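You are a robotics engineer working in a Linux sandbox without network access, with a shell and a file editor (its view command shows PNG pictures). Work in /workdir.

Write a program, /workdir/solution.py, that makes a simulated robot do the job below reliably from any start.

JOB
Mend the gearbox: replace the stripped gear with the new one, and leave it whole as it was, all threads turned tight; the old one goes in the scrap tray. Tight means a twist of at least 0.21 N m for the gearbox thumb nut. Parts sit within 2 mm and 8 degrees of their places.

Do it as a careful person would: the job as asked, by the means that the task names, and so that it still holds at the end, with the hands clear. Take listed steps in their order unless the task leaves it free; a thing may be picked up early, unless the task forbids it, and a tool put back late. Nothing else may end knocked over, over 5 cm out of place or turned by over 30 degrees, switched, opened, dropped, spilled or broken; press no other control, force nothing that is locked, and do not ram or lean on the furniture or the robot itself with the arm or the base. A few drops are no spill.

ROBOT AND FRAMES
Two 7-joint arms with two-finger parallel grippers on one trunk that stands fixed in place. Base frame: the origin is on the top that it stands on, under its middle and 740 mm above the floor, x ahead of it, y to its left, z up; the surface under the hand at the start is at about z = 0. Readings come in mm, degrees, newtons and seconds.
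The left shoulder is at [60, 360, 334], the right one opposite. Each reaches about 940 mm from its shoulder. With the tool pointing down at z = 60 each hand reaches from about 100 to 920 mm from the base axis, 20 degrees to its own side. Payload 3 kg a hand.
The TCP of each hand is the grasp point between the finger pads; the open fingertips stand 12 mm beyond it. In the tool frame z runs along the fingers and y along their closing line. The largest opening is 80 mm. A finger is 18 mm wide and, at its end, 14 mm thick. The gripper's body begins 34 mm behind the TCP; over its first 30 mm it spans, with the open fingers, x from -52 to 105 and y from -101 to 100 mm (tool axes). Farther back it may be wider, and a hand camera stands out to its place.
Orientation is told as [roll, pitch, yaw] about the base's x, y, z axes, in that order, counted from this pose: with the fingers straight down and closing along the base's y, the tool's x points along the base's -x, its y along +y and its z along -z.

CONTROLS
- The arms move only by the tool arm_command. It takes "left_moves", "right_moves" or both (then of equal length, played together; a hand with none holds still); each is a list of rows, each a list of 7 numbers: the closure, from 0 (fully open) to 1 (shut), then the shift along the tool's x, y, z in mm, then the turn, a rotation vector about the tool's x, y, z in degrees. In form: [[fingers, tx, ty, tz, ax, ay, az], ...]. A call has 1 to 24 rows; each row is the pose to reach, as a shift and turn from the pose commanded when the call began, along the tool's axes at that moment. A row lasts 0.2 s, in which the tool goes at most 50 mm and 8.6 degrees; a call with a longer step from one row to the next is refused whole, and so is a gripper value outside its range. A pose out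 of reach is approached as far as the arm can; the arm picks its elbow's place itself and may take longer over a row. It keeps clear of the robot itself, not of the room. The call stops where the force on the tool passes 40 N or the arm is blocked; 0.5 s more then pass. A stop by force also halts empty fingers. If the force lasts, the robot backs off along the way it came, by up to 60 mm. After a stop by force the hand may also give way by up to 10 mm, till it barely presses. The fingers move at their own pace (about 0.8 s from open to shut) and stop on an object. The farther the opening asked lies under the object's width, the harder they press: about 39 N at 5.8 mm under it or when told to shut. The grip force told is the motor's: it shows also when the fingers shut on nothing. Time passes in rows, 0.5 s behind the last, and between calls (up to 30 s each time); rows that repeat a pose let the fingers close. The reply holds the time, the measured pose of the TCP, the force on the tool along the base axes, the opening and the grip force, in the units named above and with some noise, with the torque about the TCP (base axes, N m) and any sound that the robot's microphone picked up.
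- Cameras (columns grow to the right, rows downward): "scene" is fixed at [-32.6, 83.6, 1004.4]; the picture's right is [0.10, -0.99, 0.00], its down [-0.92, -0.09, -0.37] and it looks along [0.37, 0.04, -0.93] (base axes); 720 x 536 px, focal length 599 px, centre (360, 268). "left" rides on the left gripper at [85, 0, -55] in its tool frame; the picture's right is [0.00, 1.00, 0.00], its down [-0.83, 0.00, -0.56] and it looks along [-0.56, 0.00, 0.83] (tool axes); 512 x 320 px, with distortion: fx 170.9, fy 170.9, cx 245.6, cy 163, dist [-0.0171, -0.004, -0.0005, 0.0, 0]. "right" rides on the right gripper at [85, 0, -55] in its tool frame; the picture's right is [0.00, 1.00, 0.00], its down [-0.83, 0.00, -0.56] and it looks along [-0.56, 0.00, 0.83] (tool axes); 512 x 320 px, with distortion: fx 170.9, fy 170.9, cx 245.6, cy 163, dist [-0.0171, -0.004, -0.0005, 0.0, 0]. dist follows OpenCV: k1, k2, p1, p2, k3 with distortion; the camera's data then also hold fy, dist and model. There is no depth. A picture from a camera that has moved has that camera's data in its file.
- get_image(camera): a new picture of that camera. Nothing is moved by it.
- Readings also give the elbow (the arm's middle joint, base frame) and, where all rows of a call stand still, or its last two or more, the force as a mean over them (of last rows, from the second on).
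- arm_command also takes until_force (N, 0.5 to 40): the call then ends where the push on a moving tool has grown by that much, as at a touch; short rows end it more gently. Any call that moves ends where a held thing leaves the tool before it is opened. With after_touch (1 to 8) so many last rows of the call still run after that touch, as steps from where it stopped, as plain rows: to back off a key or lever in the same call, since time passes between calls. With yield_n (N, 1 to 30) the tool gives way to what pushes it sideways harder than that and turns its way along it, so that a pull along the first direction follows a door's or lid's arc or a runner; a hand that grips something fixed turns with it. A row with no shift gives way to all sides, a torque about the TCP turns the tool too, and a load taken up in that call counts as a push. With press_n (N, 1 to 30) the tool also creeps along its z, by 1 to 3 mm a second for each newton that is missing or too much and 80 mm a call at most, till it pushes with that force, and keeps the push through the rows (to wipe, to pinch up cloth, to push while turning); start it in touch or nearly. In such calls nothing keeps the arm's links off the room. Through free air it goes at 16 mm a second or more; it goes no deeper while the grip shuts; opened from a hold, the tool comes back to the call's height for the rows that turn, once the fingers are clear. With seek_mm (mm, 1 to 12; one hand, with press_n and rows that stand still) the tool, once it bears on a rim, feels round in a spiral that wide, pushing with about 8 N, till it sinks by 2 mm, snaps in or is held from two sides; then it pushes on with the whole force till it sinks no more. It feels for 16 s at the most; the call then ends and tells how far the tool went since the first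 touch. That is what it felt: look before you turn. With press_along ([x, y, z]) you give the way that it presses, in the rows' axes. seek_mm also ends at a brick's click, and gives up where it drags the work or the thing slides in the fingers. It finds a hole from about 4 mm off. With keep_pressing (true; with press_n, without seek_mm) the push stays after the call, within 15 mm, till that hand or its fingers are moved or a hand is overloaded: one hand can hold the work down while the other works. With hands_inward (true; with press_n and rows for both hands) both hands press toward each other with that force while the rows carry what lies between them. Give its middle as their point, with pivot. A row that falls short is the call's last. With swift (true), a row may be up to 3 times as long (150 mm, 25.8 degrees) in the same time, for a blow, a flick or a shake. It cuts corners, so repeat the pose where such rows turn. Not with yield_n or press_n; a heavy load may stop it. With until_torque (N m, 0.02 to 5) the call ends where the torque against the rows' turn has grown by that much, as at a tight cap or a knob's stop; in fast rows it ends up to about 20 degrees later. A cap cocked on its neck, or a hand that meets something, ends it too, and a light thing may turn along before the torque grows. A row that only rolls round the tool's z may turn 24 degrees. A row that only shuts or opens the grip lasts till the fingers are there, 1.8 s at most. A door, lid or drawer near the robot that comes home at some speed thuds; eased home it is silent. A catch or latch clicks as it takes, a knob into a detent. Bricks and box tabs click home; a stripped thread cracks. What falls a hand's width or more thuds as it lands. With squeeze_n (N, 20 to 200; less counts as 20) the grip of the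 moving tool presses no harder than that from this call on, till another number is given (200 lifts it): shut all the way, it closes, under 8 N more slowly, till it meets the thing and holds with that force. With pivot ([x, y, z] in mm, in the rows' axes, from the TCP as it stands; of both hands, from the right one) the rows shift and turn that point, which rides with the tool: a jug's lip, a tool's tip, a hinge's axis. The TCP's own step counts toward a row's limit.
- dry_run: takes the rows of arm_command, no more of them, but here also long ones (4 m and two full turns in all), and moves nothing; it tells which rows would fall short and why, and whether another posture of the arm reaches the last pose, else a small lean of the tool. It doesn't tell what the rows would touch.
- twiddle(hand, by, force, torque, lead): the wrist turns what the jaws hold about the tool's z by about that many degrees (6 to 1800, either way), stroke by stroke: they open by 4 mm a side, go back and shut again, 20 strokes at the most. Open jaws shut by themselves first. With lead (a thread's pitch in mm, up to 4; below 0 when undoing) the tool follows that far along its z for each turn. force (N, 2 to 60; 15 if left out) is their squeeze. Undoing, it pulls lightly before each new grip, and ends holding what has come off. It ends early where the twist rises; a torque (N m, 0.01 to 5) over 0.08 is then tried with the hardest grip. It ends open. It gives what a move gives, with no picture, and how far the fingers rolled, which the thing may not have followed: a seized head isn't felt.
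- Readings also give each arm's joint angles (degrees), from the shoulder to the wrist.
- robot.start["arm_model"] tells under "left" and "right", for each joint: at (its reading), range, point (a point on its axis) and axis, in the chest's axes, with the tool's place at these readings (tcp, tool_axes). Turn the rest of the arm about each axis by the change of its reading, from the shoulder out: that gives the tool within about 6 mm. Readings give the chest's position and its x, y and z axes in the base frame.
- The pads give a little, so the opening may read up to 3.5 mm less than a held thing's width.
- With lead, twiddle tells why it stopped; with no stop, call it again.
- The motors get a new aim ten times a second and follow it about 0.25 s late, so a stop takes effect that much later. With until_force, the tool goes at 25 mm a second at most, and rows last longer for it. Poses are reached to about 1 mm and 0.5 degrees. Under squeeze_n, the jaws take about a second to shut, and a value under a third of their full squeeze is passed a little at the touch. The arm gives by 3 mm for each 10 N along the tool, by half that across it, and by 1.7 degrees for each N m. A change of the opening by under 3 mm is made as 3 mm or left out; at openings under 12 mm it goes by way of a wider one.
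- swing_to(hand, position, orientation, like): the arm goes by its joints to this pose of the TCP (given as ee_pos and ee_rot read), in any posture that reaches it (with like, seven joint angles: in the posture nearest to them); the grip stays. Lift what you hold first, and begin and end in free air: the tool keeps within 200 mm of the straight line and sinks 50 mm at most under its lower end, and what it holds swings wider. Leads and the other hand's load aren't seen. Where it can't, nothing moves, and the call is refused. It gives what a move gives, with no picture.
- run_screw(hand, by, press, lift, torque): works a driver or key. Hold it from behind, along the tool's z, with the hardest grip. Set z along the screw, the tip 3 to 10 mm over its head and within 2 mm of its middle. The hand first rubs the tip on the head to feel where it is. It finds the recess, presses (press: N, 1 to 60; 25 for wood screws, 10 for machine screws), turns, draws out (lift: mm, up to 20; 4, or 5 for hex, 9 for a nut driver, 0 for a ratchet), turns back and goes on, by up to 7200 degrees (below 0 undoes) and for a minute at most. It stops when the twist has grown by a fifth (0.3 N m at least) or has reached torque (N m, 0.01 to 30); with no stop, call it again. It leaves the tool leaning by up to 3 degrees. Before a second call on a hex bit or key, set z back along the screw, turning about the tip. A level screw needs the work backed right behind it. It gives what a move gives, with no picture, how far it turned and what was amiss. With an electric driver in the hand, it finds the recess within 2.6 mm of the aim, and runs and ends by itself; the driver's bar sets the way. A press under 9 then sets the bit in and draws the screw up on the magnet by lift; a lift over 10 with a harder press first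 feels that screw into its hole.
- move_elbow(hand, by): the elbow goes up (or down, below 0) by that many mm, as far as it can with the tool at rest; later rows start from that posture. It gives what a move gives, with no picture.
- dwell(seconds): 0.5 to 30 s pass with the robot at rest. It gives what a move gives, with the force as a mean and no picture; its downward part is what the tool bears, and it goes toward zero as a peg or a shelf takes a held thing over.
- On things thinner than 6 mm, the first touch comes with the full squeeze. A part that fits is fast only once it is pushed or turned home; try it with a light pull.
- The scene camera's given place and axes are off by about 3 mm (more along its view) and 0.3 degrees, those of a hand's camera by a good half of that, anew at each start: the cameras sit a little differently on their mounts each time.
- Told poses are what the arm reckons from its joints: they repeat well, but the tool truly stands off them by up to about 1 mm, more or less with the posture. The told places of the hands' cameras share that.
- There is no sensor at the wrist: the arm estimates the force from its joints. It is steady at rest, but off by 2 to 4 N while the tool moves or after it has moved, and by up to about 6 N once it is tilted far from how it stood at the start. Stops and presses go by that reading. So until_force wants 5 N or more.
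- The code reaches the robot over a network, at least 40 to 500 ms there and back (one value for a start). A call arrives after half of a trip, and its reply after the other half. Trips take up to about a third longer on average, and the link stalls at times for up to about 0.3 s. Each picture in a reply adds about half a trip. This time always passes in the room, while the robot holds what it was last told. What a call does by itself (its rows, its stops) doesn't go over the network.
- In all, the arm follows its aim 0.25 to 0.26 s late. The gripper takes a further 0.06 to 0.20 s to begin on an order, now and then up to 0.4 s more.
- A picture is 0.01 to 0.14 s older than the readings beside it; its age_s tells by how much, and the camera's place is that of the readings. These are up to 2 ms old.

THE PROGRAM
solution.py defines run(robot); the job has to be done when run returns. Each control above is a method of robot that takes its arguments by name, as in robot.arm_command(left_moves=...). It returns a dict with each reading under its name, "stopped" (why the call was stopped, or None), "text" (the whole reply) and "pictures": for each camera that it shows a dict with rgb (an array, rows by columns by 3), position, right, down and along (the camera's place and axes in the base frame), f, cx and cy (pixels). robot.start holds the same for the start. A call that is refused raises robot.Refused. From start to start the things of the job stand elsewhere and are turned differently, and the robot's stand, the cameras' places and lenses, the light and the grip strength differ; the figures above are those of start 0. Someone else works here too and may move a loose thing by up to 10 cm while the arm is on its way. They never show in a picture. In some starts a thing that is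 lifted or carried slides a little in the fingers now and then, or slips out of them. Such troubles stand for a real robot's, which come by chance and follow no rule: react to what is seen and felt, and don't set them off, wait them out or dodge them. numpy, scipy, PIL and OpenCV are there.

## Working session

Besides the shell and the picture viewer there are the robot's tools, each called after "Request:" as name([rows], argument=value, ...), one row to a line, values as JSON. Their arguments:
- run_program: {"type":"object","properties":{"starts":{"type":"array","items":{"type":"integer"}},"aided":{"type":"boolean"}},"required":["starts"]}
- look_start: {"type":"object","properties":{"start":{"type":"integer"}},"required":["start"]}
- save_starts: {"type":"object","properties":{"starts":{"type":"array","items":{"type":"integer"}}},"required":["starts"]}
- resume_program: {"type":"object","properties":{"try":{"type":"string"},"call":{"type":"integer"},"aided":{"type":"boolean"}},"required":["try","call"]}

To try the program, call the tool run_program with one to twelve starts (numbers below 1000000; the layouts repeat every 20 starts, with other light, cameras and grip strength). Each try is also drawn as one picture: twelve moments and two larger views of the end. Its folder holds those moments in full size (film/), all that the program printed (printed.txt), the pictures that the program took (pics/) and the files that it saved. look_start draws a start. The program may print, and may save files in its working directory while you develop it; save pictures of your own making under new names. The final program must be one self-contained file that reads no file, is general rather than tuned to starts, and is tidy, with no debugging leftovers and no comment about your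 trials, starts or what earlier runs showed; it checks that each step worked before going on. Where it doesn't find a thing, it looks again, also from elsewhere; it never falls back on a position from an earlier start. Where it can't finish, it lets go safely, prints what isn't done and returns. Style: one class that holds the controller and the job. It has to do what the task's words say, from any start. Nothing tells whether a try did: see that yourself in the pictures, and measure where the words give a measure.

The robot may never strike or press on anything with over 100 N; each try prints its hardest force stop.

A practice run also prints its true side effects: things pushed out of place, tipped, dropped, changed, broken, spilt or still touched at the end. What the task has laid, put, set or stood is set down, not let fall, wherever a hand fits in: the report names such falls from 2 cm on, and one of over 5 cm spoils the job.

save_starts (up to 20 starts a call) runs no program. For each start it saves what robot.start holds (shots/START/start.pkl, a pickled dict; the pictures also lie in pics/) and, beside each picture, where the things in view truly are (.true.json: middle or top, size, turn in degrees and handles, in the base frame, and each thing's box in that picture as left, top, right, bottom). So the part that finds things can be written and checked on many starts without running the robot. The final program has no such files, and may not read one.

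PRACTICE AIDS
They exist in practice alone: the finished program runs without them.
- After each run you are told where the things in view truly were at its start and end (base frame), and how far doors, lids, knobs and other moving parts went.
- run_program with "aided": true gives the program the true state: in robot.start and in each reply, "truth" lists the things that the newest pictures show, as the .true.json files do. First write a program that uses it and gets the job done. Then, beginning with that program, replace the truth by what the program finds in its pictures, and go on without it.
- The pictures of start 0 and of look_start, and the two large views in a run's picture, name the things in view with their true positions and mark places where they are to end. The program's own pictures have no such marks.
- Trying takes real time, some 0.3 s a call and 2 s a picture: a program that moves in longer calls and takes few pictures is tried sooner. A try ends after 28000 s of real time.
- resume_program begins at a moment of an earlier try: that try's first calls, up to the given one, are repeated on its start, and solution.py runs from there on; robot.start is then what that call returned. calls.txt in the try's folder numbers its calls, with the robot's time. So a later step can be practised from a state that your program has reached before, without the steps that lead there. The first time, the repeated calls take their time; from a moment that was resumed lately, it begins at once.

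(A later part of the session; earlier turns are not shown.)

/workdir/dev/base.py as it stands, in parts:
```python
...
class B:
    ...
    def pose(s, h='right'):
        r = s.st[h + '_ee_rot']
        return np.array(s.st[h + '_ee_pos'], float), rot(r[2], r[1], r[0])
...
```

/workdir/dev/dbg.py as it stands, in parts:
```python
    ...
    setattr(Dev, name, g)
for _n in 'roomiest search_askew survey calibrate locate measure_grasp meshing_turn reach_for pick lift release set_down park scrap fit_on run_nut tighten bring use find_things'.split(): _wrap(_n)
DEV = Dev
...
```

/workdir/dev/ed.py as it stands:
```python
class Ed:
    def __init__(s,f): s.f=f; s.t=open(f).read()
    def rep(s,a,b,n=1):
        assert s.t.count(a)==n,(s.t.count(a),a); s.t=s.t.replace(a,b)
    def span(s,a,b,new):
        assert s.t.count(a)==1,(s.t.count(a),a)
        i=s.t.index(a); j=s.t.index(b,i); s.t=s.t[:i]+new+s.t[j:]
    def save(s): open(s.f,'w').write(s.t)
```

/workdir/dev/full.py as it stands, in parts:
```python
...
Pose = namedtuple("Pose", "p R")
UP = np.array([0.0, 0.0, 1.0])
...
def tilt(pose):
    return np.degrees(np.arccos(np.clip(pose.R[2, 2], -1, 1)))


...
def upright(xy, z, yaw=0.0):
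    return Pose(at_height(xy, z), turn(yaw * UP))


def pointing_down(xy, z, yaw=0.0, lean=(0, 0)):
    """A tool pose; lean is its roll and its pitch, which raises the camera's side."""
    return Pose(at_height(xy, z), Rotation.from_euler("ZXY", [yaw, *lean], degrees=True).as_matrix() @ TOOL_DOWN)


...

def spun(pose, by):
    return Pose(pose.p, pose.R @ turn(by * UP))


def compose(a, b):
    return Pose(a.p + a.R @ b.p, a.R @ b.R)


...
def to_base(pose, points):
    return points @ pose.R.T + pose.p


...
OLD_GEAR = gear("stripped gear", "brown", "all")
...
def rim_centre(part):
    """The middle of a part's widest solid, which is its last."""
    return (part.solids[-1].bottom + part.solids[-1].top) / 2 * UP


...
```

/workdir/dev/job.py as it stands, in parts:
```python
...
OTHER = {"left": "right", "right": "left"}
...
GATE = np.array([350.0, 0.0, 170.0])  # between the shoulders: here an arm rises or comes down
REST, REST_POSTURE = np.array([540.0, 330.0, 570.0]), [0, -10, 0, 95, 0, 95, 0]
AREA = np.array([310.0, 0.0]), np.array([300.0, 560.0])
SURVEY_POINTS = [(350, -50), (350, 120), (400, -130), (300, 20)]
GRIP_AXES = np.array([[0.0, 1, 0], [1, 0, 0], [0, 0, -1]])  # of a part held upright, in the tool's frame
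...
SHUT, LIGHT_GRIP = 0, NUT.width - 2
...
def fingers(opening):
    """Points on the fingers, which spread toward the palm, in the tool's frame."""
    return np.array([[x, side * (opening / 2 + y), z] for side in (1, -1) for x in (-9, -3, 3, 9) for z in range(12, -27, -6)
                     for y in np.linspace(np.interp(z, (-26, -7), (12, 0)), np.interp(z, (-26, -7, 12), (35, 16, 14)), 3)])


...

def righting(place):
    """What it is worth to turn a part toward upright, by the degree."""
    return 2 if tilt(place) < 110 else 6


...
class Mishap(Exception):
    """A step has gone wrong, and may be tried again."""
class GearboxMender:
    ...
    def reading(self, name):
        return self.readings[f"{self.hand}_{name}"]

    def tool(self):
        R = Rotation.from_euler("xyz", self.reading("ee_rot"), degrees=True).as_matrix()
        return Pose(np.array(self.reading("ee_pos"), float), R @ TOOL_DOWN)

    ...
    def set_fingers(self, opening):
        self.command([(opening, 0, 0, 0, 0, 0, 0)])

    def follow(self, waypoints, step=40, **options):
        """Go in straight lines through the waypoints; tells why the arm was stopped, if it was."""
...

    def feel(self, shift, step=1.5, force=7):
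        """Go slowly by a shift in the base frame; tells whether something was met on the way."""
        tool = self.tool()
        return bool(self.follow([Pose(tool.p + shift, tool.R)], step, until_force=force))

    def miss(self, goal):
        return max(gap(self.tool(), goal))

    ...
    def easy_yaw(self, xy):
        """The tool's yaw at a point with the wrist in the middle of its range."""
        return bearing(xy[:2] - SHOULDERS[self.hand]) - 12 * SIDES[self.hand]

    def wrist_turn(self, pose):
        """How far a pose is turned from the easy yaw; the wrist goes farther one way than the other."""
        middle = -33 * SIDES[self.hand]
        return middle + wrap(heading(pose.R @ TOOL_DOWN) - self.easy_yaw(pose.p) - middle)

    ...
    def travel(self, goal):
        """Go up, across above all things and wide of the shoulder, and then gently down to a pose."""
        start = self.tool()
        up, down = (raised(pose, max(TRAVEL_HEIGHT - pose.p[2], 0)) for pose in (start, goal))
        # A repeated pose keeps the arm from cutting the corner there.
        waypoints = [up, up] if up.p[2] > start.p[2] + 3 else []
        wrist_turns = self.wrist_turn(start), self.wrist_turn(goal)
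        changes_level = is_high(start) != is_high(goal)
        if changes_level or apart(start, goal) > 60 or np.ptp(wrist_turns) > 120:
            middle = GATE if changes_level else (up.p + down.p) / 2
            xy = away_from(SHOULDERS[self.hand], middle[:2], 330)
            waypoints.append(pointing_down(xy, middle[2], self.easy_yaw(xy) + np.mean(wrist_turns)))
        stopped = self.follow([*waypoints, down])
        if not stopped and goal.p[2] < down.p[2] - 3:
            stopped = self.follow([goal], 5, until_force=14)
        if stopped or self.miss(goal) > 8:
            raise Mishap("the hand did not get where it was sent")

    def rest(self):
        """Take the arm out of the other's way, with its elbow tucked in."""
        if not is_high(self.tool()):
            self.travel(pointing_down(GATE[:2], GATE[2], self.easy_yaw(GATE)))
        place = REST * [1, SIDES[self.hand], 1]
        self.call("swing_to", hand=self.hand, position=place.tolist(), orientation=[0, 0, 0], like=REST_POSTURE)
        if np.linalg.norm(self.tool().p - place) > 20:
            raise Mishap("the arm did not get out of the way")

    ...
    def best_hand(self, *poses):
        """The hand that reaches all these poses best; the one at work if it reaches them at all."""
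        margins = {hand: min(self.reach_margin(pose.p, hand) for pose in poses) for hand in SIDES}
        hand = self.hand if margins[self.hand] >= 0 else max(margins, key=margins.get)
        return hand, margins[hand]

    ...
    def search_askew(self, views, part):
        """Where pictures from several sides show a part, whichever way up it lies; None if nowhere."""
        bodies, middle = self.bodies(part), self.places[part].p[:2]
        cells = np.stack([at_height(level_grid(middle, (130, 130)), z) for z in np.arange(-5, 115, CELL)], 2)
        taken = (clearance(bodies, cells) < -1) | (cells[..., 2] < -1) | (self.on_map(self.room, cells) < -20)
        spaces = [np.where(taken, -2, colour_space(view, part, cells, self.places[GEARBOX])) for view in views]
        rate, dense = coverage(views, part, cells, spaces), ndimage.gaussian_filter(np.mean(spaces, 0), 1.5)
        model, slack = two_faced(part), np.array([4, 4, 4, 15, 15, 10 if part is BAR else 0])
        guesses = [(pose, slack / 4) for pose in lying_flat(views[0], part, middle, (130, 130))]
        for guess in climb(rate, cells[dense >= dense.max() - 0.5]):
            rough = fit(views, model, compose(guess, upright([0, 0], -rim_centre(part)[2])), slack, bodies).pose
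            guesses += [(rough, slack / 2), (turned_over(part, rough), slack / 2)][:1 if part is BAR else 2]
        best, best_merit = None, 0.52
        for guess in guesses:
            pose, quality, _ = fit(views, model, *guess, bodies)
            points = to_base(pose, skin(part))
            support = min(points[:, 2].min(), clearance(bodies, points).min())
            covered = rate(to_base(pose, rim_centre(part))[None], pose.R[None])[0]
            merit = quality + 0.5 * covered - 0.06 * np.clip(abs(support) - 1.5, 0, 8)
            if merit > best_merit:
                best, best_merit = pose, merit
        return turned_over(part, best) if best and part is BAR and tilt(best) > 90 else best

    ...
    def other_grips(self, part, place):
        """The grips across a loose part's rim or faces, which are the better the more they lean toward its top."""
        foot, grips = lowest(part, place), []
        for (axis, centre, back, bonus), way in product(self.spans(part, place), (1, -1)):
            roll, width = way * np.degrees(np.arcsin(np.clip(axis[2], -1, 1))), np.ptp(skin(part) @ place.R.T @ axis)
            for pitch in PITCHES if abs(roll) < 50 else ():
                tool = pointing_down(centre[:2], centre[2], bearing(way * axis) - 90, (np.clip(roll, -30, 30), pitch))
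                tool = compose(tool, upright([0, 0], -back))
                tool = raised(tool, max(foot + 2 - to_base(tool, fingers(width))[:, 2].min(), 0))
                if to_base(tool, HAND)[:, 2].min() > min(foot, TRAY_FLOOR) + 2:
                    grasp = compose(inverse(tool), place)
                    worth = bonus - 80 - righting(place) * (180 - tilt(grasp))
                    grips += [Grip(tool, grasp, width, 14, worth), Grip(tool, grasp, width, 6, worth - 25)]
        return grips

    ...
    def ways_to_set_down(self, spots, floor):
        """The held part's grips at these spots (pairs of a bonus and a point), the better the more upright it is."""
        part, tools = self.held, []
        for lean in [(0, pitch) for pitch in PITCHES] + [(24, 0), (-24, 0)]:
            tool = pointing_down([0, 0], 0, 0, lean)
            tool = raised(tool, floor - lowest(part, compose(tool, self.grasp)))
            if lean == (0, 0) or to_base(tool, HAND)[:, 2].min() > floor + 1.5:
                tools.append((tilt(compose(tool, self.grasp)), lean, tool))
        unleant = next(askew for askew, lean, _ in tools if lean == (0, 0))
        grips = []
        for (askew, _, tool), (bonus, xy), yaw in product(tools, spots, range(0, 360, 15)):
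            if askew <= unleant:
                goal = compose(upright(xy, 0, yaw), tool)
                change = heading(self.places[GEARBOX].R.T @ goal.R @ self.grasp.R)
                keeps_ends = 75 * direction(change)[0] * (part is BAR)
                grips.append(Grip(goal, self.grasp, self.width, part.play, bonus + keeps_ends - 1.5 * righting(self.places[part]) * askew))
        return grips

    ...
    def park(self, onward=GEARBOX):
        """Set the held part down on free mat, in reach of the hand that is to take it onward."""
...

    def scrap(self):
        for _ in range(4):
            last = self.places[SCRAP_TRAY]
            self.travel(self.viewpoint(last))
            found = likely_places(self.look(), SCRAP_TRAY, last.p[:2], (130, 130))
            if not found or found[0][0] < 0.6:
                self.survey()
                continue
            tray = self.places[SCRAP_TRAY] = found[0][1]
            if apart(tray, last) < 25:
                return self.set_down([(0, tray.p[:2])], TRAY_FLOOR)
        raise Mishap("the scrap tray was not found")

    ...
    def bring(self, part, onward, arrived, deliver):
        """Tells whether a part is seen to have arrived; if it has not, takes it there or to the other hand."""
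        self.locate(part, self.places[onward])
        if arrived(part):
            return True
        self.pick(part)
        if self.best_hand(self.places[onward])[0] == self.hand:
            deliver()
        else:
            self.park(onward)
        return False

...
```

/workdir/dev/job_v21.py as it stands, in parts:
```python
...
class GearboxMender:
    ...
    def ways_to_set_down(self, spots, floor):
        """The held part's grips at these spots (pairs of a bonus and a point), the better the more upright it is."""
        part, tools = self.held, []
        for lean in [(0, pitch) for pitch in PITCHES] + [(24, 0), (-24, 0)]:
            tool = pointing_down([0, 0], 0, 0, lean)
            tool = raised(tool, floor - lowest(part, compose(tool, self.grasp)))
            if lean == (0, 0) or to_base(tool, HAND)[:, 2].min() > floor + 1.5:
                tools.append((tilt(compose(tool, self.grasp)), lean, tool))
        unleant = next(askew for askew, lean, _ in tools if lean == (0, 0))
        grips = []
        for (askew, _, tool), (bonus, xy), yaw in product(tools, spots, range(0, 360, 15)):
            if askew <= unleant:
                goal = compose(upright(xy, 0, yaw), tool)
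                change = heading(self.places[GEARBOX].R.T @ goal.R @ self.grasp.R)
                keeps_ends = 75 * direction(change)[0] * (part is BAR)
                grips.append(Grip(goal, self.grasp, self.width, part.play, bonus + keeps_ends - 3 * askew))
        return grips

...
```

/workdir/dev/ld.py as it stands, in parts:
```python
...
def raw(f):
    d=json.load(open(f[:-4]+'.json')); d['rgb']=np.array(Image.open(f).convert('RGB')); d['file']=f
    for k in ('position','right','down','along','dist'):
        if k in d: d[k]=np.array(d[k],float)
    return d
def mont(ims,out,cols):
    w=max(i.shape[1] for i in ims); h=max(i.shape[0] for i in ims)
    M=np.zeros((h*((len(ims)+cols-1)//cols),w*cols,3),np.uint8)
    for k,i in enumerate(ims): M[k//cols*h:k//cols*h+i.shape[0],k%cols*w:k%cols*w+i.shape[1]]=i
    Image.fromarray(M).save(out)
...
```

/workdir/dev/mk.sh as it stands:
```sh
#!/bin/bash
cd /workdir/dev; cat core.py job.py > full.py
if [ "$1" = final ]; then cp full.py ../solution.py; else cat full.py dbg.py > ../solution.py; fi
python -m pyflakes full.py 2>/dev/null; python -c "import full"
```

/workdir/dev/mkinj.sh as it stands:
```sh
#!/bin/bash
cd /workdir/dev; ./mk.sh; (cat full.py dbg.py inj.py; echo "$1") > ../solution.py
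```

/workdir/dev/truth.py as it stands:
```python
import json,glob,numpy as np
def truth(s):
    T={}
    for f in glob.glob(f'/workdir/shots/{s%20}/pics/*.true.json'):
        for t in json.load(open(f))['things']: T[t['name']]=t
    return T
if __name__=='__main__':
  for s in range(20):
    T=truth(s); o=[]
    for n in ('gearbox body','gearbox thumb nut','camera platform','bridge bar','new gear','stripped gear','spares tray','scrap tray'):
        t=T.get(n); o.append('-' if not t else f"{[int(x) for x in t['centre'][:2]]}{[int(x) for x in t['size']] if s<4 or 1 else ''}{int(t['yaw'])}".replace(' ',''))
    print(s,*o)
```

Request:
resume_program(try="021_start30", call=47)

```text
start 30: the program ran to its end; ended at 132 s after 16 calls; force stops 0; side effects: pan nut is still touched; picture: runs/022_start30/film.png
truly, at the start (base frame, mm): gearbox body middle [305.0, 0.0, 42.0], turned -90.0 degrees; camera platform middle [305.0, -40.0, 57.0], turned -90.0 degrees; new gear middle [300.0, -215.0, 15.0], turned -90.0 degrees; bridge bar middle [305.0, 12.0, 66.0], turned -90.0 degrees; gearbox thumb nut middle [305.0, 12.0, 77.0], turned -90.0 degrees; stripped gear middle [307.0, 12.0, 51.0], turned -90.0 degrees; pan scrap top [387.0, 247.0, 4.0], turned -110.0 degrees; gearbox leaflet middle [585.0, -81.0, 133.0], turned -96.0 degrees; scrap tray middle [387.0, 247.0, 15.0], turned -110.0 degrees; spares tray middle [335.0, -240.0, 6.0], turned -90.0 degrees
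truly, at the end (base frame, mm): gearbox body middle [305.0, 1.0, 42.0], turned -90.0 degrees; camera platform middle [305.0, -40.0, 57.0], turned -90.0 degrees; new gear middle [300.0, -215.0, 15.0], turned -90.0 degrees; bridge bar middle [305.0, 12.0, 66.0], turned -90.0 degrees; gearbox thumb nut middle [400.0, -13.0, 290.0], turned 1.0 degrees; stripped gear middle [306.0, 12.0, 51.0], turned -90.0 degrees; pan scrap top [387.0, 247.0, 4.0], turned -110.0 degrees; gearbox leaflet middle [585.0, -81.0, 133.0], turned -96.0 degrees; spares tray middle [335.0, -240.0, 6.0], turned -90.0 degrees; scrap tray middle [387.0, 247.0, 15.0], turned -110.0 degrees
right [304.8, 10.9, 262.5] [0.2, -0.1, 68.5] F [0.1, -0.1, -3.2] w 26.4 J [37.1, -13.1, 19.3, 143.5, 6.0, 49.0, -16.5] E [47.1, -336.1, 659.1] None []
right [400.3, -20.0, 290.6] [-154.4, 90.0, 115.7] F [2.1, 0.4, -2.5] w 26.4 J [31.2, -4.2, -7.2, 153.3, 110.7, 77.7, 28.5] E [116.0, -337.9, 655.0] None []
left [400.2, 74.7, 290.1] [-90.3, 0.0, 0.1] F [1.8, -1.6, 0.0] w 41.9 J [23.1, -6.9, -8.3, 156.9, 102.7, 82.0, -61.1] E [103.9, 354.0, 658.0] None []
left [400.2, -4.9, 290.1] [-90.3, 0.1, 0.1] F [2.5, -0.7, -0.6] w 41.9 J [29.3, -2.5, -1.4, 151.4, 114.5, 76.2, -61.9] E [120.9, 328.3, 653.1] None []
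left [400.2, -4.7, 290.0] [-90.2, 0.1, 0.1] F [2.3, -0.9, -0.2] w 26.4 J [29.2, -2.5, -1.4, 151.4, 114.5, 76.2, -62.0] E [120.9, 328.3, 653.1] None []
right [399.9, -19.9, 289.4] [-140.7, 90.0, 129.4] F [2.8, 0.3, -2.2] w 40.6 J [31.2, -4.0, -7.2, 153.3, 110.7, 77.8, 28.4] E [115.8, -337.9, 655.0] None []
right [399.3, -99.8, 290.2] [-149.2, 90.0, 120.9] F [1.2, 0.6, -0.5] w 40.6 J [23.9, -8.1, -13.8, 158.0, 98.0, 83.4, 29.3] E [99.9, -364.2, 657.9] None []
left [400.2, -4.7, 290.0] [-90.3, 0.1, 0.1] F [2.1, -1.1, -0.1] w 26.4 J [29.2, -2.5, -1.4, 151.4, 114.5, 76.2, -62.0] E [120.9, 328.3, 653.1] None []
```

```bash
cd /workdir/dev; python - <<'E'
from ld import *
F=sorted(glob.glob('/workdir/runs/022_start30/pics/*.png')); print([f.split('/')[-1] for f in F][-9:])
mont([cv2.resize(raw(f)['rgb'],(430,300)) for f in F[-8:]],'/tmp/h.png',3)
E
grep -E "BAD|None" /tmp/all23.txt | cut -c1-140 | head -70; wc -l /tmp/all23.txt
```

```text
['069_scene.png', '072_scene.png', '073_left.png', '075_scene.png', '076_left.png', '077_right.png', '081_scene.png', '082_left.png']
019_start0 thumb nut 114 T ([221.0, 111.0, 52.0], 90) -> None 23s dist 38
019_start0 thumb nut 197 T ([220.0, 110.0, 52.0], 90) -> None 25s dist 47
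019_start0 thumb nut 230 T ([220.0, 110.0, 52.0], 90) -> None 27s dist 32
019_start13 bridge bar 97 T ([309.0, -88.0, 61.0], 103) -> [309.1 -87.8  61.1] tilt 77 q [] 24s e 0.3 dt 26 BAD
019_start13 bridge bar 103 T ([309.0, -88.0, 61.0], 103) -> [309.  -87.8  61. ] tilt 78 q [] 20s e 0.2 dt 25 BAD
019_start13 bridge bar 115 T ([309.0, -88.0, 61.0], 103) -> [308.9 -87.9  60.9] tilt 77 q [] 17s e 0.2 dt 26 BAD
019_start13 bridge bar 130 T ([309.0, -88.0, 61.0], 103) -> [309.  -88.   61.1] tilt 77 q [] 12s e 0.1 dt 26 BAD
019_start13 bridge bar 143 T ([309.0, -88.0, 61.0], 103) -> [309.1 -87.8  60.9] tilt 77 q [] 12s e 0.2 dt 26 BAD
019_start13 bridge bar 155 T ([309.0, -88.0, 61.0], 103) -> [309.1 -87.8  60.6] tilt 77 q [] 12s e 0.5 dt 26 BAD
019_start13 bridge bar 167 T ([309.0, -88.0, 61.0], 103) -> [309.  -87.9  60.9] tilt 77 q [] 12s e 0.1 dt 26 BAD
019_start13 bridge bar 179 T ([309.0, -88.0, 61.0], 103) -> [308.9 -88.1  60.7] tilt 77 q [] 13s e 0.4 dt 26 BAD
019_start13 bridge bar 192 T ([309.0, -88.0, 61.0], 103) -> [308.9 -87.9  61.1] tilt 77 q [] 13s e 0.2 dt 26 BAD
019_start13 bridge bar 207 T ([309.0, -88.0, 61.0], 103) -> [309.  -88.   60.7] tilt 77 q [] 19s e 0.3 dt 26 BAD
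019_start13 bridge bar 222 T ([309.0, -88.0, 61.0], 103) -> [308.9 -88.   61.1] tilt 77 q [] 20s e 0.1 dt 26 BAD
019_start13 bridge bar 235 T ([309.0, -88.0, 61.0], 103) -> [308.9 -88.1  61. ] tilt 77 q [] 17s e 0.2 dt 26 BAD
019_start13 bridge bar 247 T ([309.0, -88.0, 61.0], 103) -> [309.  -87.8  60.7] tilt 77 q [] 16s e 0.3 dt 26 BAD
019_start13 bridge bar 259 T ([309.0, -88.0, 61.0], 103) -> [308.9 -88.   60.7] tilt 77 q [] 12s e 0.4 dt 26 BAD
019_start13 bridge bar 274 T ([309.0, -89.0, 61.0], 103) -> [308.7 -88.2  60.5] tilt 77 q [] 12s e 1.0 dt 26 BAD
019_start13 bridge bar 286 T ([309.0, -89.0, 61.0], 103) -> [308.7 -88.2  60.9] tilt 77 q [] 11s e 0.9 dt 26 BAD
019_start13 bridge bar 301 T ([309.0, -89.0, 61.0], 103) -> [308.8 -88.1  60.5] tilt 77 q [] 11s e 1.1 dt 26 BAD
019_start3 thumb nut 173 T ([126.0, -26.0, 14.0], 90) -> None 11s dist 403
019_start3 thumb nut 188 T ([126.0, -26.0, 14.0], 90) -> None 10s dist 289
019_start3 thumb nut 206 T ([126.0, -26.0, 14.0], 90) -> None 11s dist 480
019_start3 thumb nut 219 T ([126.0, -26.0, 14.0], 90) -> None 11s dist 467
019_start3 thumb nut 227 T ([126.0, -26.0, 14.0], 90) -> None 10s dist 131
019_start3 thumb nut 235 T ([126.0, -26.0, 14.0], 90) -> None 10s dist 86
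019_start5 thumb nut 62 T ([474.0, 1.0, 14.0], 90) -> [471.3  -0.9  15.1] tilt 78 q [0.45] 11s e 3.5 dt 12 BAD
019_start5 bridge bar 109 T ([276.0, 27.0, 59.0], 112) -> [276.4  26.4  60.5] tilt 68 q [] 12s e 1.6 dt 44 BAD
019_start5 bridge bar 115 T ([276.0, 27.0, 59.0], 112) -> [276.8  26.9  59.9] tilt 69 q [] 10s e 1.2 dt 43 BAD
019_start5 bridge bar 127 T ([276.0, 27.0, 59.0], 112) -> [276.3  26.7  60.3] tilt 69 q [] 11s e 1.3 dt 43 BAD
019_start5 bridge bar 139 T ([276.0, 27.0, 59.0], 112) -> [276.5  26.7  60.1] tilt 68 q [] 10s e 1.3 dt 44 BAD
019_start5 bridge bar 151 T ([276.0, 27.0, 59.0], 112) -> [276.5  27.   60.3] tilt 68 q [] 11s e 1.4 dt 44 BAD
019_start5 bridge bar 164 T ([277.0, 27.0, 59.0], 113) -> [276.7  27.2  60.3] tilt 68 q [] 11s e 1.4 dt 45 BAD
019_start5 bridge bar 177 T ([277.0, 27.0, 59.0], 113) -> [276.7  27.1  60.1] tilt 68 q [] 11s e 1.1 dt 45 BAD
019_start5 bridge bar 189 T ([276.0, 27.0, 59.0], 112) -> [276.   26.6  59.9] tilt 68 q [0.52] 11s e 1.0 dt 44 BAD
019_start5 bridge bar 202 T ([276.0, 27.0, 59.0], 112) -> [276.3  26.9  59.9] tilt 68 q [] 11s e 1.0 dt 44 BAD
019_start5 bridge bar 214 T ([276.0, 27.0, 59.0], 113) -> [276.4  26.9  60.8] tilt 67 q [] 11s e 1.9 dt 46 BAD
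019_start5 bridge bar 226 T ([276.0, 27.0, 59.0], 113) -> [276.2  27.   60.3] tilt 67 q [] 11s e 1.4 dt 46 BAD
019_start5 bridge bar 238 T ([276.0, 28.0, 59.0], 115) -> [276.5  27.8  60.1] tilt 65 q [] 11s e 1.2 dt 50 BAD
019_start5 bridge bar 250 T ([276.0, 28.0, 59.0], 116) -> [276.1  28.2  60.1] tilt 64 q [] 11s e 1.1 dt 52 BAD
019_start5 bridge bar 262 T ([276.0, 28.0, 59.0], 116) -> [276.3  28.2  60.4] tilt 64 q [] 10s e 1.5 dt 52 BAD
019_start5 bridge bar 274 T ([276.0, 29.0, 59.0], 116) -> [276.5  28.3  60.1] tilt 64 q [] 11s e 1.4 dt 52 BAD
019_start5 bridge bar 289 T ([276.0, 29.0, 59.0], 116) -> [276.4  28.5  60.5] tilt 64 q [] 11s e 1.6 dt 52 BAD
019_start5 bridge bar 301 T ([276.0, 29.0, 59.0], 118) -> [276.3  28.6  60.6] tilt 62 q [] 11s e 1.7 dt 56 BAD
020_start0 thumb nut 83 T ([461.0, 201.0, 14.0], 90) -> None 11s dist 181
020_start0 thumb nut 117 T ([462.0, 204.0, 14.0], 90) -> [467.5 203.4  12.5] tilt 92 q [0.69] 12s e 5.8 dt 2 BAD
77 /tmp/all23.txt
```

View /tmp/h.png

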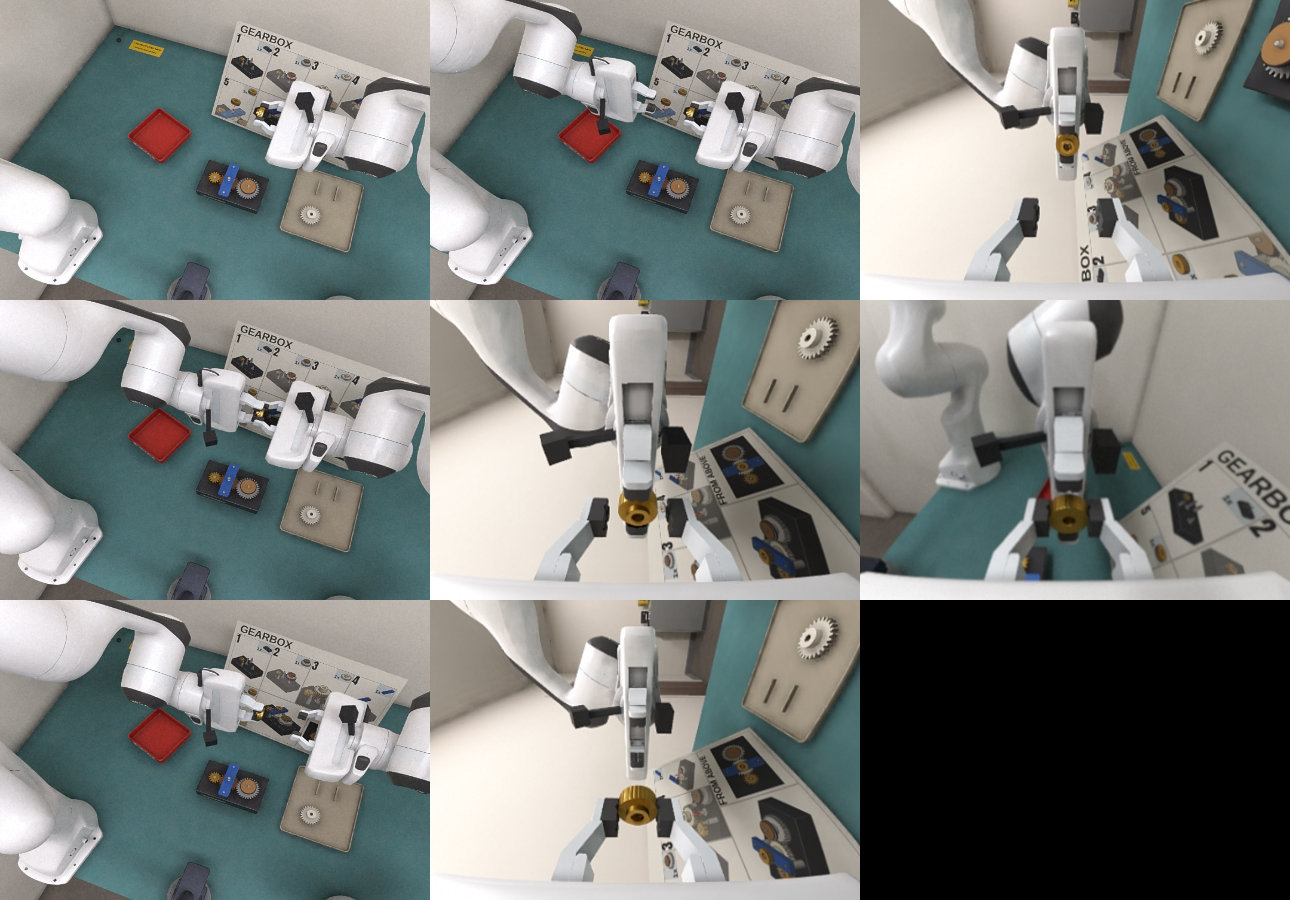

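```bash
cd /workdir/dev; python - <<'E'
from ed import Ed
e=Ed('job.py')
e.rep('''worth = bonus - 80 - righting(place) * (180 - tilt(grasp))''','''worth = bonus - 80 - 2.5 * disorder(180 - tilt(grasp))''')
e.rep('''def righting(place):
    """What it is worth to turn a part toward upright, by the degree."""
    return 2 if tilt(place) < 110 else 6
''','''def disorder(angle):
    """How far a part at this tilt is from upright, or else from upside down, where it can be passed over."""
    return min(angle, 225 - angle)
''')
e.rep('''bonus + keeps_ends - 1.5 * righting(self.places[part]) * askew))''','''bonus + keeps_ends - 3 * askew))''')
e.rep('''tools.append((tilt(compose(tool, self.grasp)), lean, tool))''','''tools.append((disorder(tilt(compose(tool, self.grasp))), lean, tool))''')
e.rep('''AREA = np.array([310.0''','''# Where the hands meet to pass a part over, and how they stand there: face to face, with crossed fingers.
MEETING = np.array([400.0, 0.0, 290.0])
FACING = {"left": np.array([[-1.0, 0, 0], [0, 0, -1], [0, -1, 0]]), "right": np.array([[0.0, 1, 0], [0, 0, 1], [1, 0, 0]])}
AREA = np.array([310.0''')
e.rep('''    def scrap(self):''','''    def pass_over(self):
        """Give a part that is held upside down to the other hand, which so gets it the right way up."""
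        part, keeper, leaver = self.held, self.hand, OTHER[self.hand]
        self.travel(self.at_ease(MEETING))
        self.go([Pose(MEETING, FACING[keeper])])
        goal = compose(Pose(self.places[part].p, FACING[leaver]), upright([0, 0], -part.depth))
        self.hand, self.held, self.views = leaver, None, []
        try:
            self.set_fingers(part.width + 14)
            self.go([backed(goal, 160), backed(goal, 40)])
            self.follow([goal], 3, until_force=10)
            self.set_fingers(SHUT)
            if abs(self.reading("gripper_width") - part.width) < 3.5:
                keeper, leaver = leaver, keeper
                self.grasp, self.width = Pose(part.depth * UP, GRIP_AXES), self.reading("gripper_width")
        finally:
            self.hand = leaver
            self.set_fingers(80)
            self.follow([backed(self.tool(), 120)], 15)
            self.rest()
            self.hand, self.held = keeper, part
            self.go([self.at_ease(MEETING)])

    def scrap(self):''')
e.rep('''        if self.best_hand(self.places[onward])[0] == self.hand:
            deliver()
        else:
            self.park(onward)
''','''        if part is not OLD_GEAR and tilt(self.grasp) < 15:
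            self.pass_over()
            self.park(onward)
        elif self.best_hand(self.places[onward])[0] == self.hand:
            deliver()
        else:
            self.park(onward)
''')
e.rep('''    def feel(self, shift''','''    def go(self, waypoints, **options):
        if self.follow(waypoints, **options) or self.miss(waypoints[-1]) > 8:
            raise Mishap("the hand did not get where it was sent")

    def feel(self, shift''')
e.rep('''        stopped = self.follow([*waypoints, down])
        if not stopped and goal.p[2] < down.p[2] - 3:
            stopped = self.follow([goal], 5, until_force=14)
        if stopped or self.miss(goal) > 8:
            raise Mishap("the hand did not get where it was sent")
''','''        self.go([*waypoints, down])
        if goal.p[2] < down.p[2] - 3:
            self.go([goal], step=5, until_force=14)
''')
e.rep('''            self.travel(pointing_down(GATE[:2], GATE[2], self.easy_yaw(GATE)))
''','''            self.travel(self.at_ease(GATE))
''')
e.rep('''    def wrist_turn(self, pose):''','''    def at_ease(self, point):
        return pointing_down(point[:2], point[2], self.easy_yaw(point))

    def wrist_turn(self, pose):''')
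e.rep('''goal = compose(Pose(self.places[part].p, FACING[leaver]), upright([0, 0], -part.depth))''','''goal = backed(Pose(self.places[part].p, FACING[leaver]), part.depth)''')
e.rep('''                tool = compose(tool, upright([0, 0], -back))
''','''                tool = backed(tool, back)
''')
e.rep('''compose(guess, upright([0, 0], -rim_centre(part)[2]))''','''backed(guess, rim_centre(part)[2])''')
e.rep('''foot + 2 - to_base(tool, fingers(width))''','''foot + 1.5 - to_base(tool, fingers(width))''')
e.save()
e=Ed('core.py')
e.rep('''def spun(pose, by):''','''def backed(pose, by):
    return Pose(pose.p - by * pose.R[:, 2], pose.R)


def spun(pose, by):''')
e.save()
e=Ed('dbg.py')
e.rep("set_down park scrap","set_down park pass_over measure_nut scrap")
e.save()
E
./mk.sh; python -c "
from full import *
for h in FACING: print(np.linalg.det(FACING[h]),FACING[h][:,0],FACING[h][:,2])"; grep -v "bridge bar" /tmp/all23.txt | grep -E "BAD|None" | awk '!/dist [0-9][0-9][0-9]/' | cut -c1-140 | tail -n +5; wc -l /tmp/all23.txt;  grep -n "019_start0" /tmp/all23.txt | cut -c1-130
```

```text
1.0 [-1.  0.  0.] [ 0. -1.  0.]
1.0 [0. 0. 1.] [0. 1. 0.]
019_start5 thumb nut 62 T ([474.0, 1.0, 14.0], 90) -> [471.3  -0.9  15.1] tilt 78 q [0.45] 11s e 3.5 dt 12 BAD
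020_start0 thumb nut 117 T ([462.0, 204.0, 14.0], 90) -> [467.5 203.4  12.5] tilt 92 q [0.69] 12s e 5.8 dt 2 BAD
77 /tmp/all23.txt
1:019_start0 thumb nut 59 T ([221.0, 111.0, 52.0], 90) -> [221.4 110.9  51.6] tilt 91 q [0.78] 24s e 0.5 dt 1
2:019_start0 thumb nut 70 T ([221.0, 111.0, 52.0], 90) -> [221.3 110.4  51.9] tilt 92 q [0.7] 24s e 0.7 dt 2
3:019_start0 thumb nut 114 T ([221.0, 111.0, 52.0], 90) -> None 23s dist 38
4:019_start0 thumb nut 128 T ([221.0, 111.0, 52.0], 90) -> [217.5 110.6  51.6] tilt 87 q [0.67] 23s e 3.6 dt 3
5:019_start0 thumb nut 142 T ([221.0, 111.0, 52.0], 90) -> [221.6 110.6  52.2] tilt 94 q [0.76] 22s e 0.8 dt 4
6:019_start0 thumb nut 153 T ([221.0, 111.0, 52.0], 90) -> [221.3 110.4  52.3] tilt 92 q [0.62] 24s e 0.7 dt 2
7:019_start0 thumb nut 167 T ([221.0, 111.0, 52.0], 90) -> [221.1 110.8  51.4] tilt 92 q [0.74] 24s e 0.7 dt 2
8:019_start0 thumb nut 197 T ([220.0, 110.0, 52.0], 90) -> None 25s dist 47
9:019_start0 thumb nut 208 T ([220.0, 110.0, 52.0], 90) -> [220.8 110.4  52.1] tilt 91 q [0.66] 26s e 0.9 dt 1
10:019_start0 thumb nut 222 T ([220.0, 110.0, 52.0], 90) -> [221.  110.2  51.5] tilt 92 q [0.66] 25s e 1.1 dt 2
11:019_start0 thumb nut 230 T ([220.0, 110.0, 52.0], 90) -> None 27s dist 32
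```

```bash
cd /workdir/dev; ps aux | grep -c "t23.py"; sleep 240; grep -v "bridge bar" /tmp/all23.txt | grep -E "BAD|None" | awk '!/dist [0-9][0-9][0-9]/' | cut -c1-140 | tail -n +7; wc -l /tmp/all23.txt; ./mkinj.sh "SEED=2; OVER=0.0; LEANS=[45,55]; BUDGET={NUT:1, BAR:0, OLD_GEAR:0, NEW_GEAR:1}; MAXM=8"
```

```text
4
77 /tmp/all23.txt
```

```bash
cd /workdir/dev; ps aux | grep "t23.py" | cut -c1-100; tail -2 /tmp/all23.txt | cut -c1-200; free -m
```

```text
agent     6868  0.0  0.0   4320  2692 ?        S    05:34   0:00 grep t23.py
020_start0 thumb nut 175 T ([425.0, -317.0, 14.0], 90) -> [ 425.9 -316.8   12.7] tilt 92 q [0.6] 11s e 1.6 dt 2
020_start0 thumb nut 194 T ([433.0, -323.0, 7.0], 0) -> [ 434.2 -323.6    6. ] tilt 4 q [0.96] 11s e 1.7 dt 4
               total        used        free      shared  buff/cache   available
Mem:            3984         900        3033          13         278        3083
Swap:              0           0           0
```

Request:
run_program(starts=[0,4,8,13], aided=true)

```text
start 0: the program ran to its end; ended at 696 s after 286 calls; force stops 0; side effects: pan bridge is still touched; picture: runs/023_start0/film.png
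truly, at the start (base frame, mm): gearbox body middle [255.0, 50.0, 42.0], turned -90.0 degrees; camera platform middle [255.0, 10.0, 57.0], turned -90.0 degrees; new gear middle [250.0, -165.0, 15.0], turned -90.0 degrees; bridge bar middle [255.0, 62.0, 66.0], turned -90.0 degrees; gearbox thumb nut middle [255.0, 62.0, 77.0], turned -90.0 degrees; stripped gear middle [257.0, 62.0, 51.0], turned -90.0 degrees; pan scrap top [299.0, 325.0, 4.0], turned -88.0 degrees; gearbox leaflet middle [566.0, 43.0, 133.0], turned -90.0 degrees; spares tray middle [285.0, -190.0, 6.0], turned -90.0 degrees; scrap tray middle [299.0, 325.0, 15.0], turned -88.0 degrees
truly, at the end (base frame, mm): gearbox body middle [255.0, 51.0, 42.0], turned -90.0 degrees; camera platform middle [255.0, 11.0, 57.0], turned -90.0 degrees; new gear middle [254.0, 63.0, 51.0], turned 60.0 degrees; bridge bar middle [361.0, -329.0, 105.0], turned -46.0 degrees; gearbox thumb nut middle [429.0, 377.0, 7.0], turned -105.0 degrees; stripped gear middle [302.0, 323.0, 15.0], turned -66.0 degrees; pan scrap top [299.0, 325.0, 4.0], turned -88.0 degrees; spares tray middle [285.0, -190.0, 6.0], turned -90.0 degrees; gearbox leaflet middle [566.0, 43.0, 133.0], turned -90.0 degrees
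Trying again: the thumb nut has slipped out of the fingers.
Trying again: the thumb nut has slipped out of the fingers.
Trying again: the bridge bar has slipped out of the fingers.
Trying again: the new gear has slipped out of the fingers.
Trying again: the fingers met something beside the bridge bar.
Trying again: the fingers met something beside the bridge bar.
Trying again: the fingers met something beside the bridge bar.
ABORT the hand did not get where it was sent
t 696.4 calls 286 emax 376.1 twists []

start 4: the program ran to its end; ended at 362 s after 177 calls; force stops 0; side effects: pressed on wall right with the arm or base; picture: runs/023_start4/film.png
truly, at the start (base frame, mm): gearbox body middle [310.0, -142.0, 42.0], turned -81.0 degrees; camera platform middle [316.0, -182.0, 57.0], turned -81.0 degrees; new gear middle [339.0, -355.0, 15.0], turned -81.0 degrees; bridge bar middle [308.0, -131.0, 66.0], turned -81.0 degrees; gearbox thumb nut middle [308.0, -131.0, 77.0], turned -81.0 degrees; stripped gear middle [310.0, -130.0, 51.0], turned -81.0 degrees; pan scrap top [344.0, 127.0, 4.0], turned -108.0 degrees; gearbox leaflet middle [545.0, -18.0, 133.0], turned -91.0 degrees; spares tray middle [377.0, -375.0, 6.0], turned -81.0 degrees; scrap tray middle [344.0, 127.0, 15.0], turned -108.0 degrees
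truly, at the end (base frame, mm): gearbox body middle [310.0, -142.0, 42.0], turned -81.0 degrees; camera platform middle [316.0, -182.0, 57.0], turned -83.0 degrees; new gear middle [308.0, -130.0, 51.0], turned -65.0 degrees; bridge bar middle [350.0, 301.0, 4.0], turned -75.0 degrees; gearbox thumb nut middle [230.0, 40.0, 7.0], turned 46.0 degrees; stripped gear middle [344.0, 124.0, 15.0], turned -135.0 degrees; pan scrap top [344.0, 127.0, 4.0], turned -108.0 degrees; scrap tray middle [344.0, 127.0, 15.0], turned -108.0 degrees; gearbox leaflet middle [545.0, -18.0, 133.0], turned -91.0 degrees; spares tray middle [377.0, -375.0, 6.0], turned -81.0 degrees
Trying again: the thumb nut has slipped out of the fingers.
Trying again: the hand did not get where it was sent.
Trying again: the hand did not get where it was sent.
Trying again: the hand did not get where it was sent.
Trying again: the hand did not get where it was sent.
Trying again: the hand did not get where it was sent.
Trying again: the hand did not get where it was sent.
ABORT the hand did not get where it was sent
t 362.4 calls 177 emax 419.1 twists []

start 8: the program ran to its end; ended at 596 s after 248 calls; force stops 0; side effects: none; picture: runs/023_start8/film.png
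truly, at the start (base frame, mm): gearbox body middle [253.0, 83.0, 42.0], turned -107.0 degrees; camera platform middle [241.0, 45.0, 57.0], turned -107.0 degrees; new gear middle [300.0, -165.0, 15.0], turned -90.0 degrees; bridge bar middle [256.0, 95.0, 66.0], turned -107.0 degrees; gearbox thumb nut middle [256.0, 95.0, 77.0], turned -107.0 degrees; stripped gear middle [258.0, 94.0, 51.0], turned -107.0 degrees; pan scrap top [375.0, 280.0, 4.0], turned -93.0 degrees; gearbox leaflet middle [630.0, 97.0, 133.0], turned -91.0 degrees; spares tray middle [335.0, -190.0, 6.0], turned -90.0 degrees; scrap tray middle [375.0, 280.0, 15.0], turned -93.0 degrees
truly, at the end (base frame, mm): gearbox body middle [252.0, 82.0, 42.0], turned -100.0 degrees; camera platform middle [245.0, 42.0, 57.0], turned -100.0 degrees; new gear middle [254.0, 94.0, 51.0], turned 19.0 degrees; bridge bar middle [255.0, 94.0, 66.0], turned -100.0 degrees; gearbox thumb nut middle [255.0, 94.0, 78.0], turned 69.0 degrees; stripped gear middle [374.0, 274.0, 15.0], turned -135.0 degrees; pan scrap top [375.0, 280.0, 4.0], turned -93.0 degrees
Trying again: the thumb nut has slipped out of the fingers.
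Trying again: the new gear has slipped out of the fingers.
The gearbox is mended.
t 595.5 calls 248 emax 357.1 twists []

start 13: the program ran to its end; ended at 615 s after 227 calls; force stops 0; side effects: none; picture: runs/023_start13/film.png
truly, at the start (base frame, mm): gearbox body middle [284.0, -69.0, 42.0], turned -137.0 degrees; camera platform middle [255.0, -96.0, 57.0], turned -137.0 degrees; new gear middle [343.0, -334.0, 15.0], turned -85.0 degrees; bridge bar middle [292.0, -60.0, 66.0], turned -137.0 degrees; gearbox thumb nut middle [292.0, -60.0, 77.0], turned -137.0 degrees; stripped gear middle [294.0, -61.0, 51.0], turned -137.0 degrees; pan scrap top [391.0, 138.0, 4.0], turned -64.0 degrees; gearbox leaflet middle [620.0, -110.0, 133.0], turned -89.0 degrees; spares tray middle [380.0, -356.0, 6.0], turned -85.0 degrees; scrap tray middle [391.0, 138.0, 15.0], turned -64.0 degrees
truly, at the end (base frame, mm): gearbox body middle [284.0, -69.0, 42.0], turned -137.0 degrees; camera platform middle [255.0, -96.0, 57.0], turned -137.0 degrees; new gear middle [502.0, -71.0, 11.0], turned 57.0 degrees; bridge bar middle [409.0, -181.0, 4.0], turned -120.0 degrees; gearbox thumb nut middle [270.0, 117.0, 7.0], turned -152.0 degrees; stripped gear middle [393.0, 135.0, 15.0], turned -166.0 degrees; pan scrap top [391.0, 138.0, 4.0], turned -64.0 degrees; scrap tray middle [391.0, 138.0, 15.0], turned -64.0 degrees; gearbox leaflet middle [620.0, -110.0, 133.0], turned -89.0 degrees
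Trying again: the thumb nut has slipped out of the fingers.
Trying again: the new gear has slipped out of the fingers.
Trying again: the hand did not get where it was sent.
Trying again: the hand did not get where it was sent.
Trying again: the hand did not get where it was sent.
Trying again: the hand did not get where it was sent.
Trying again: the hand did not get where it was sent.
ABORT the hand did not get where it was sent
t 615.3 calls 227 emax 425.1 twists []
```

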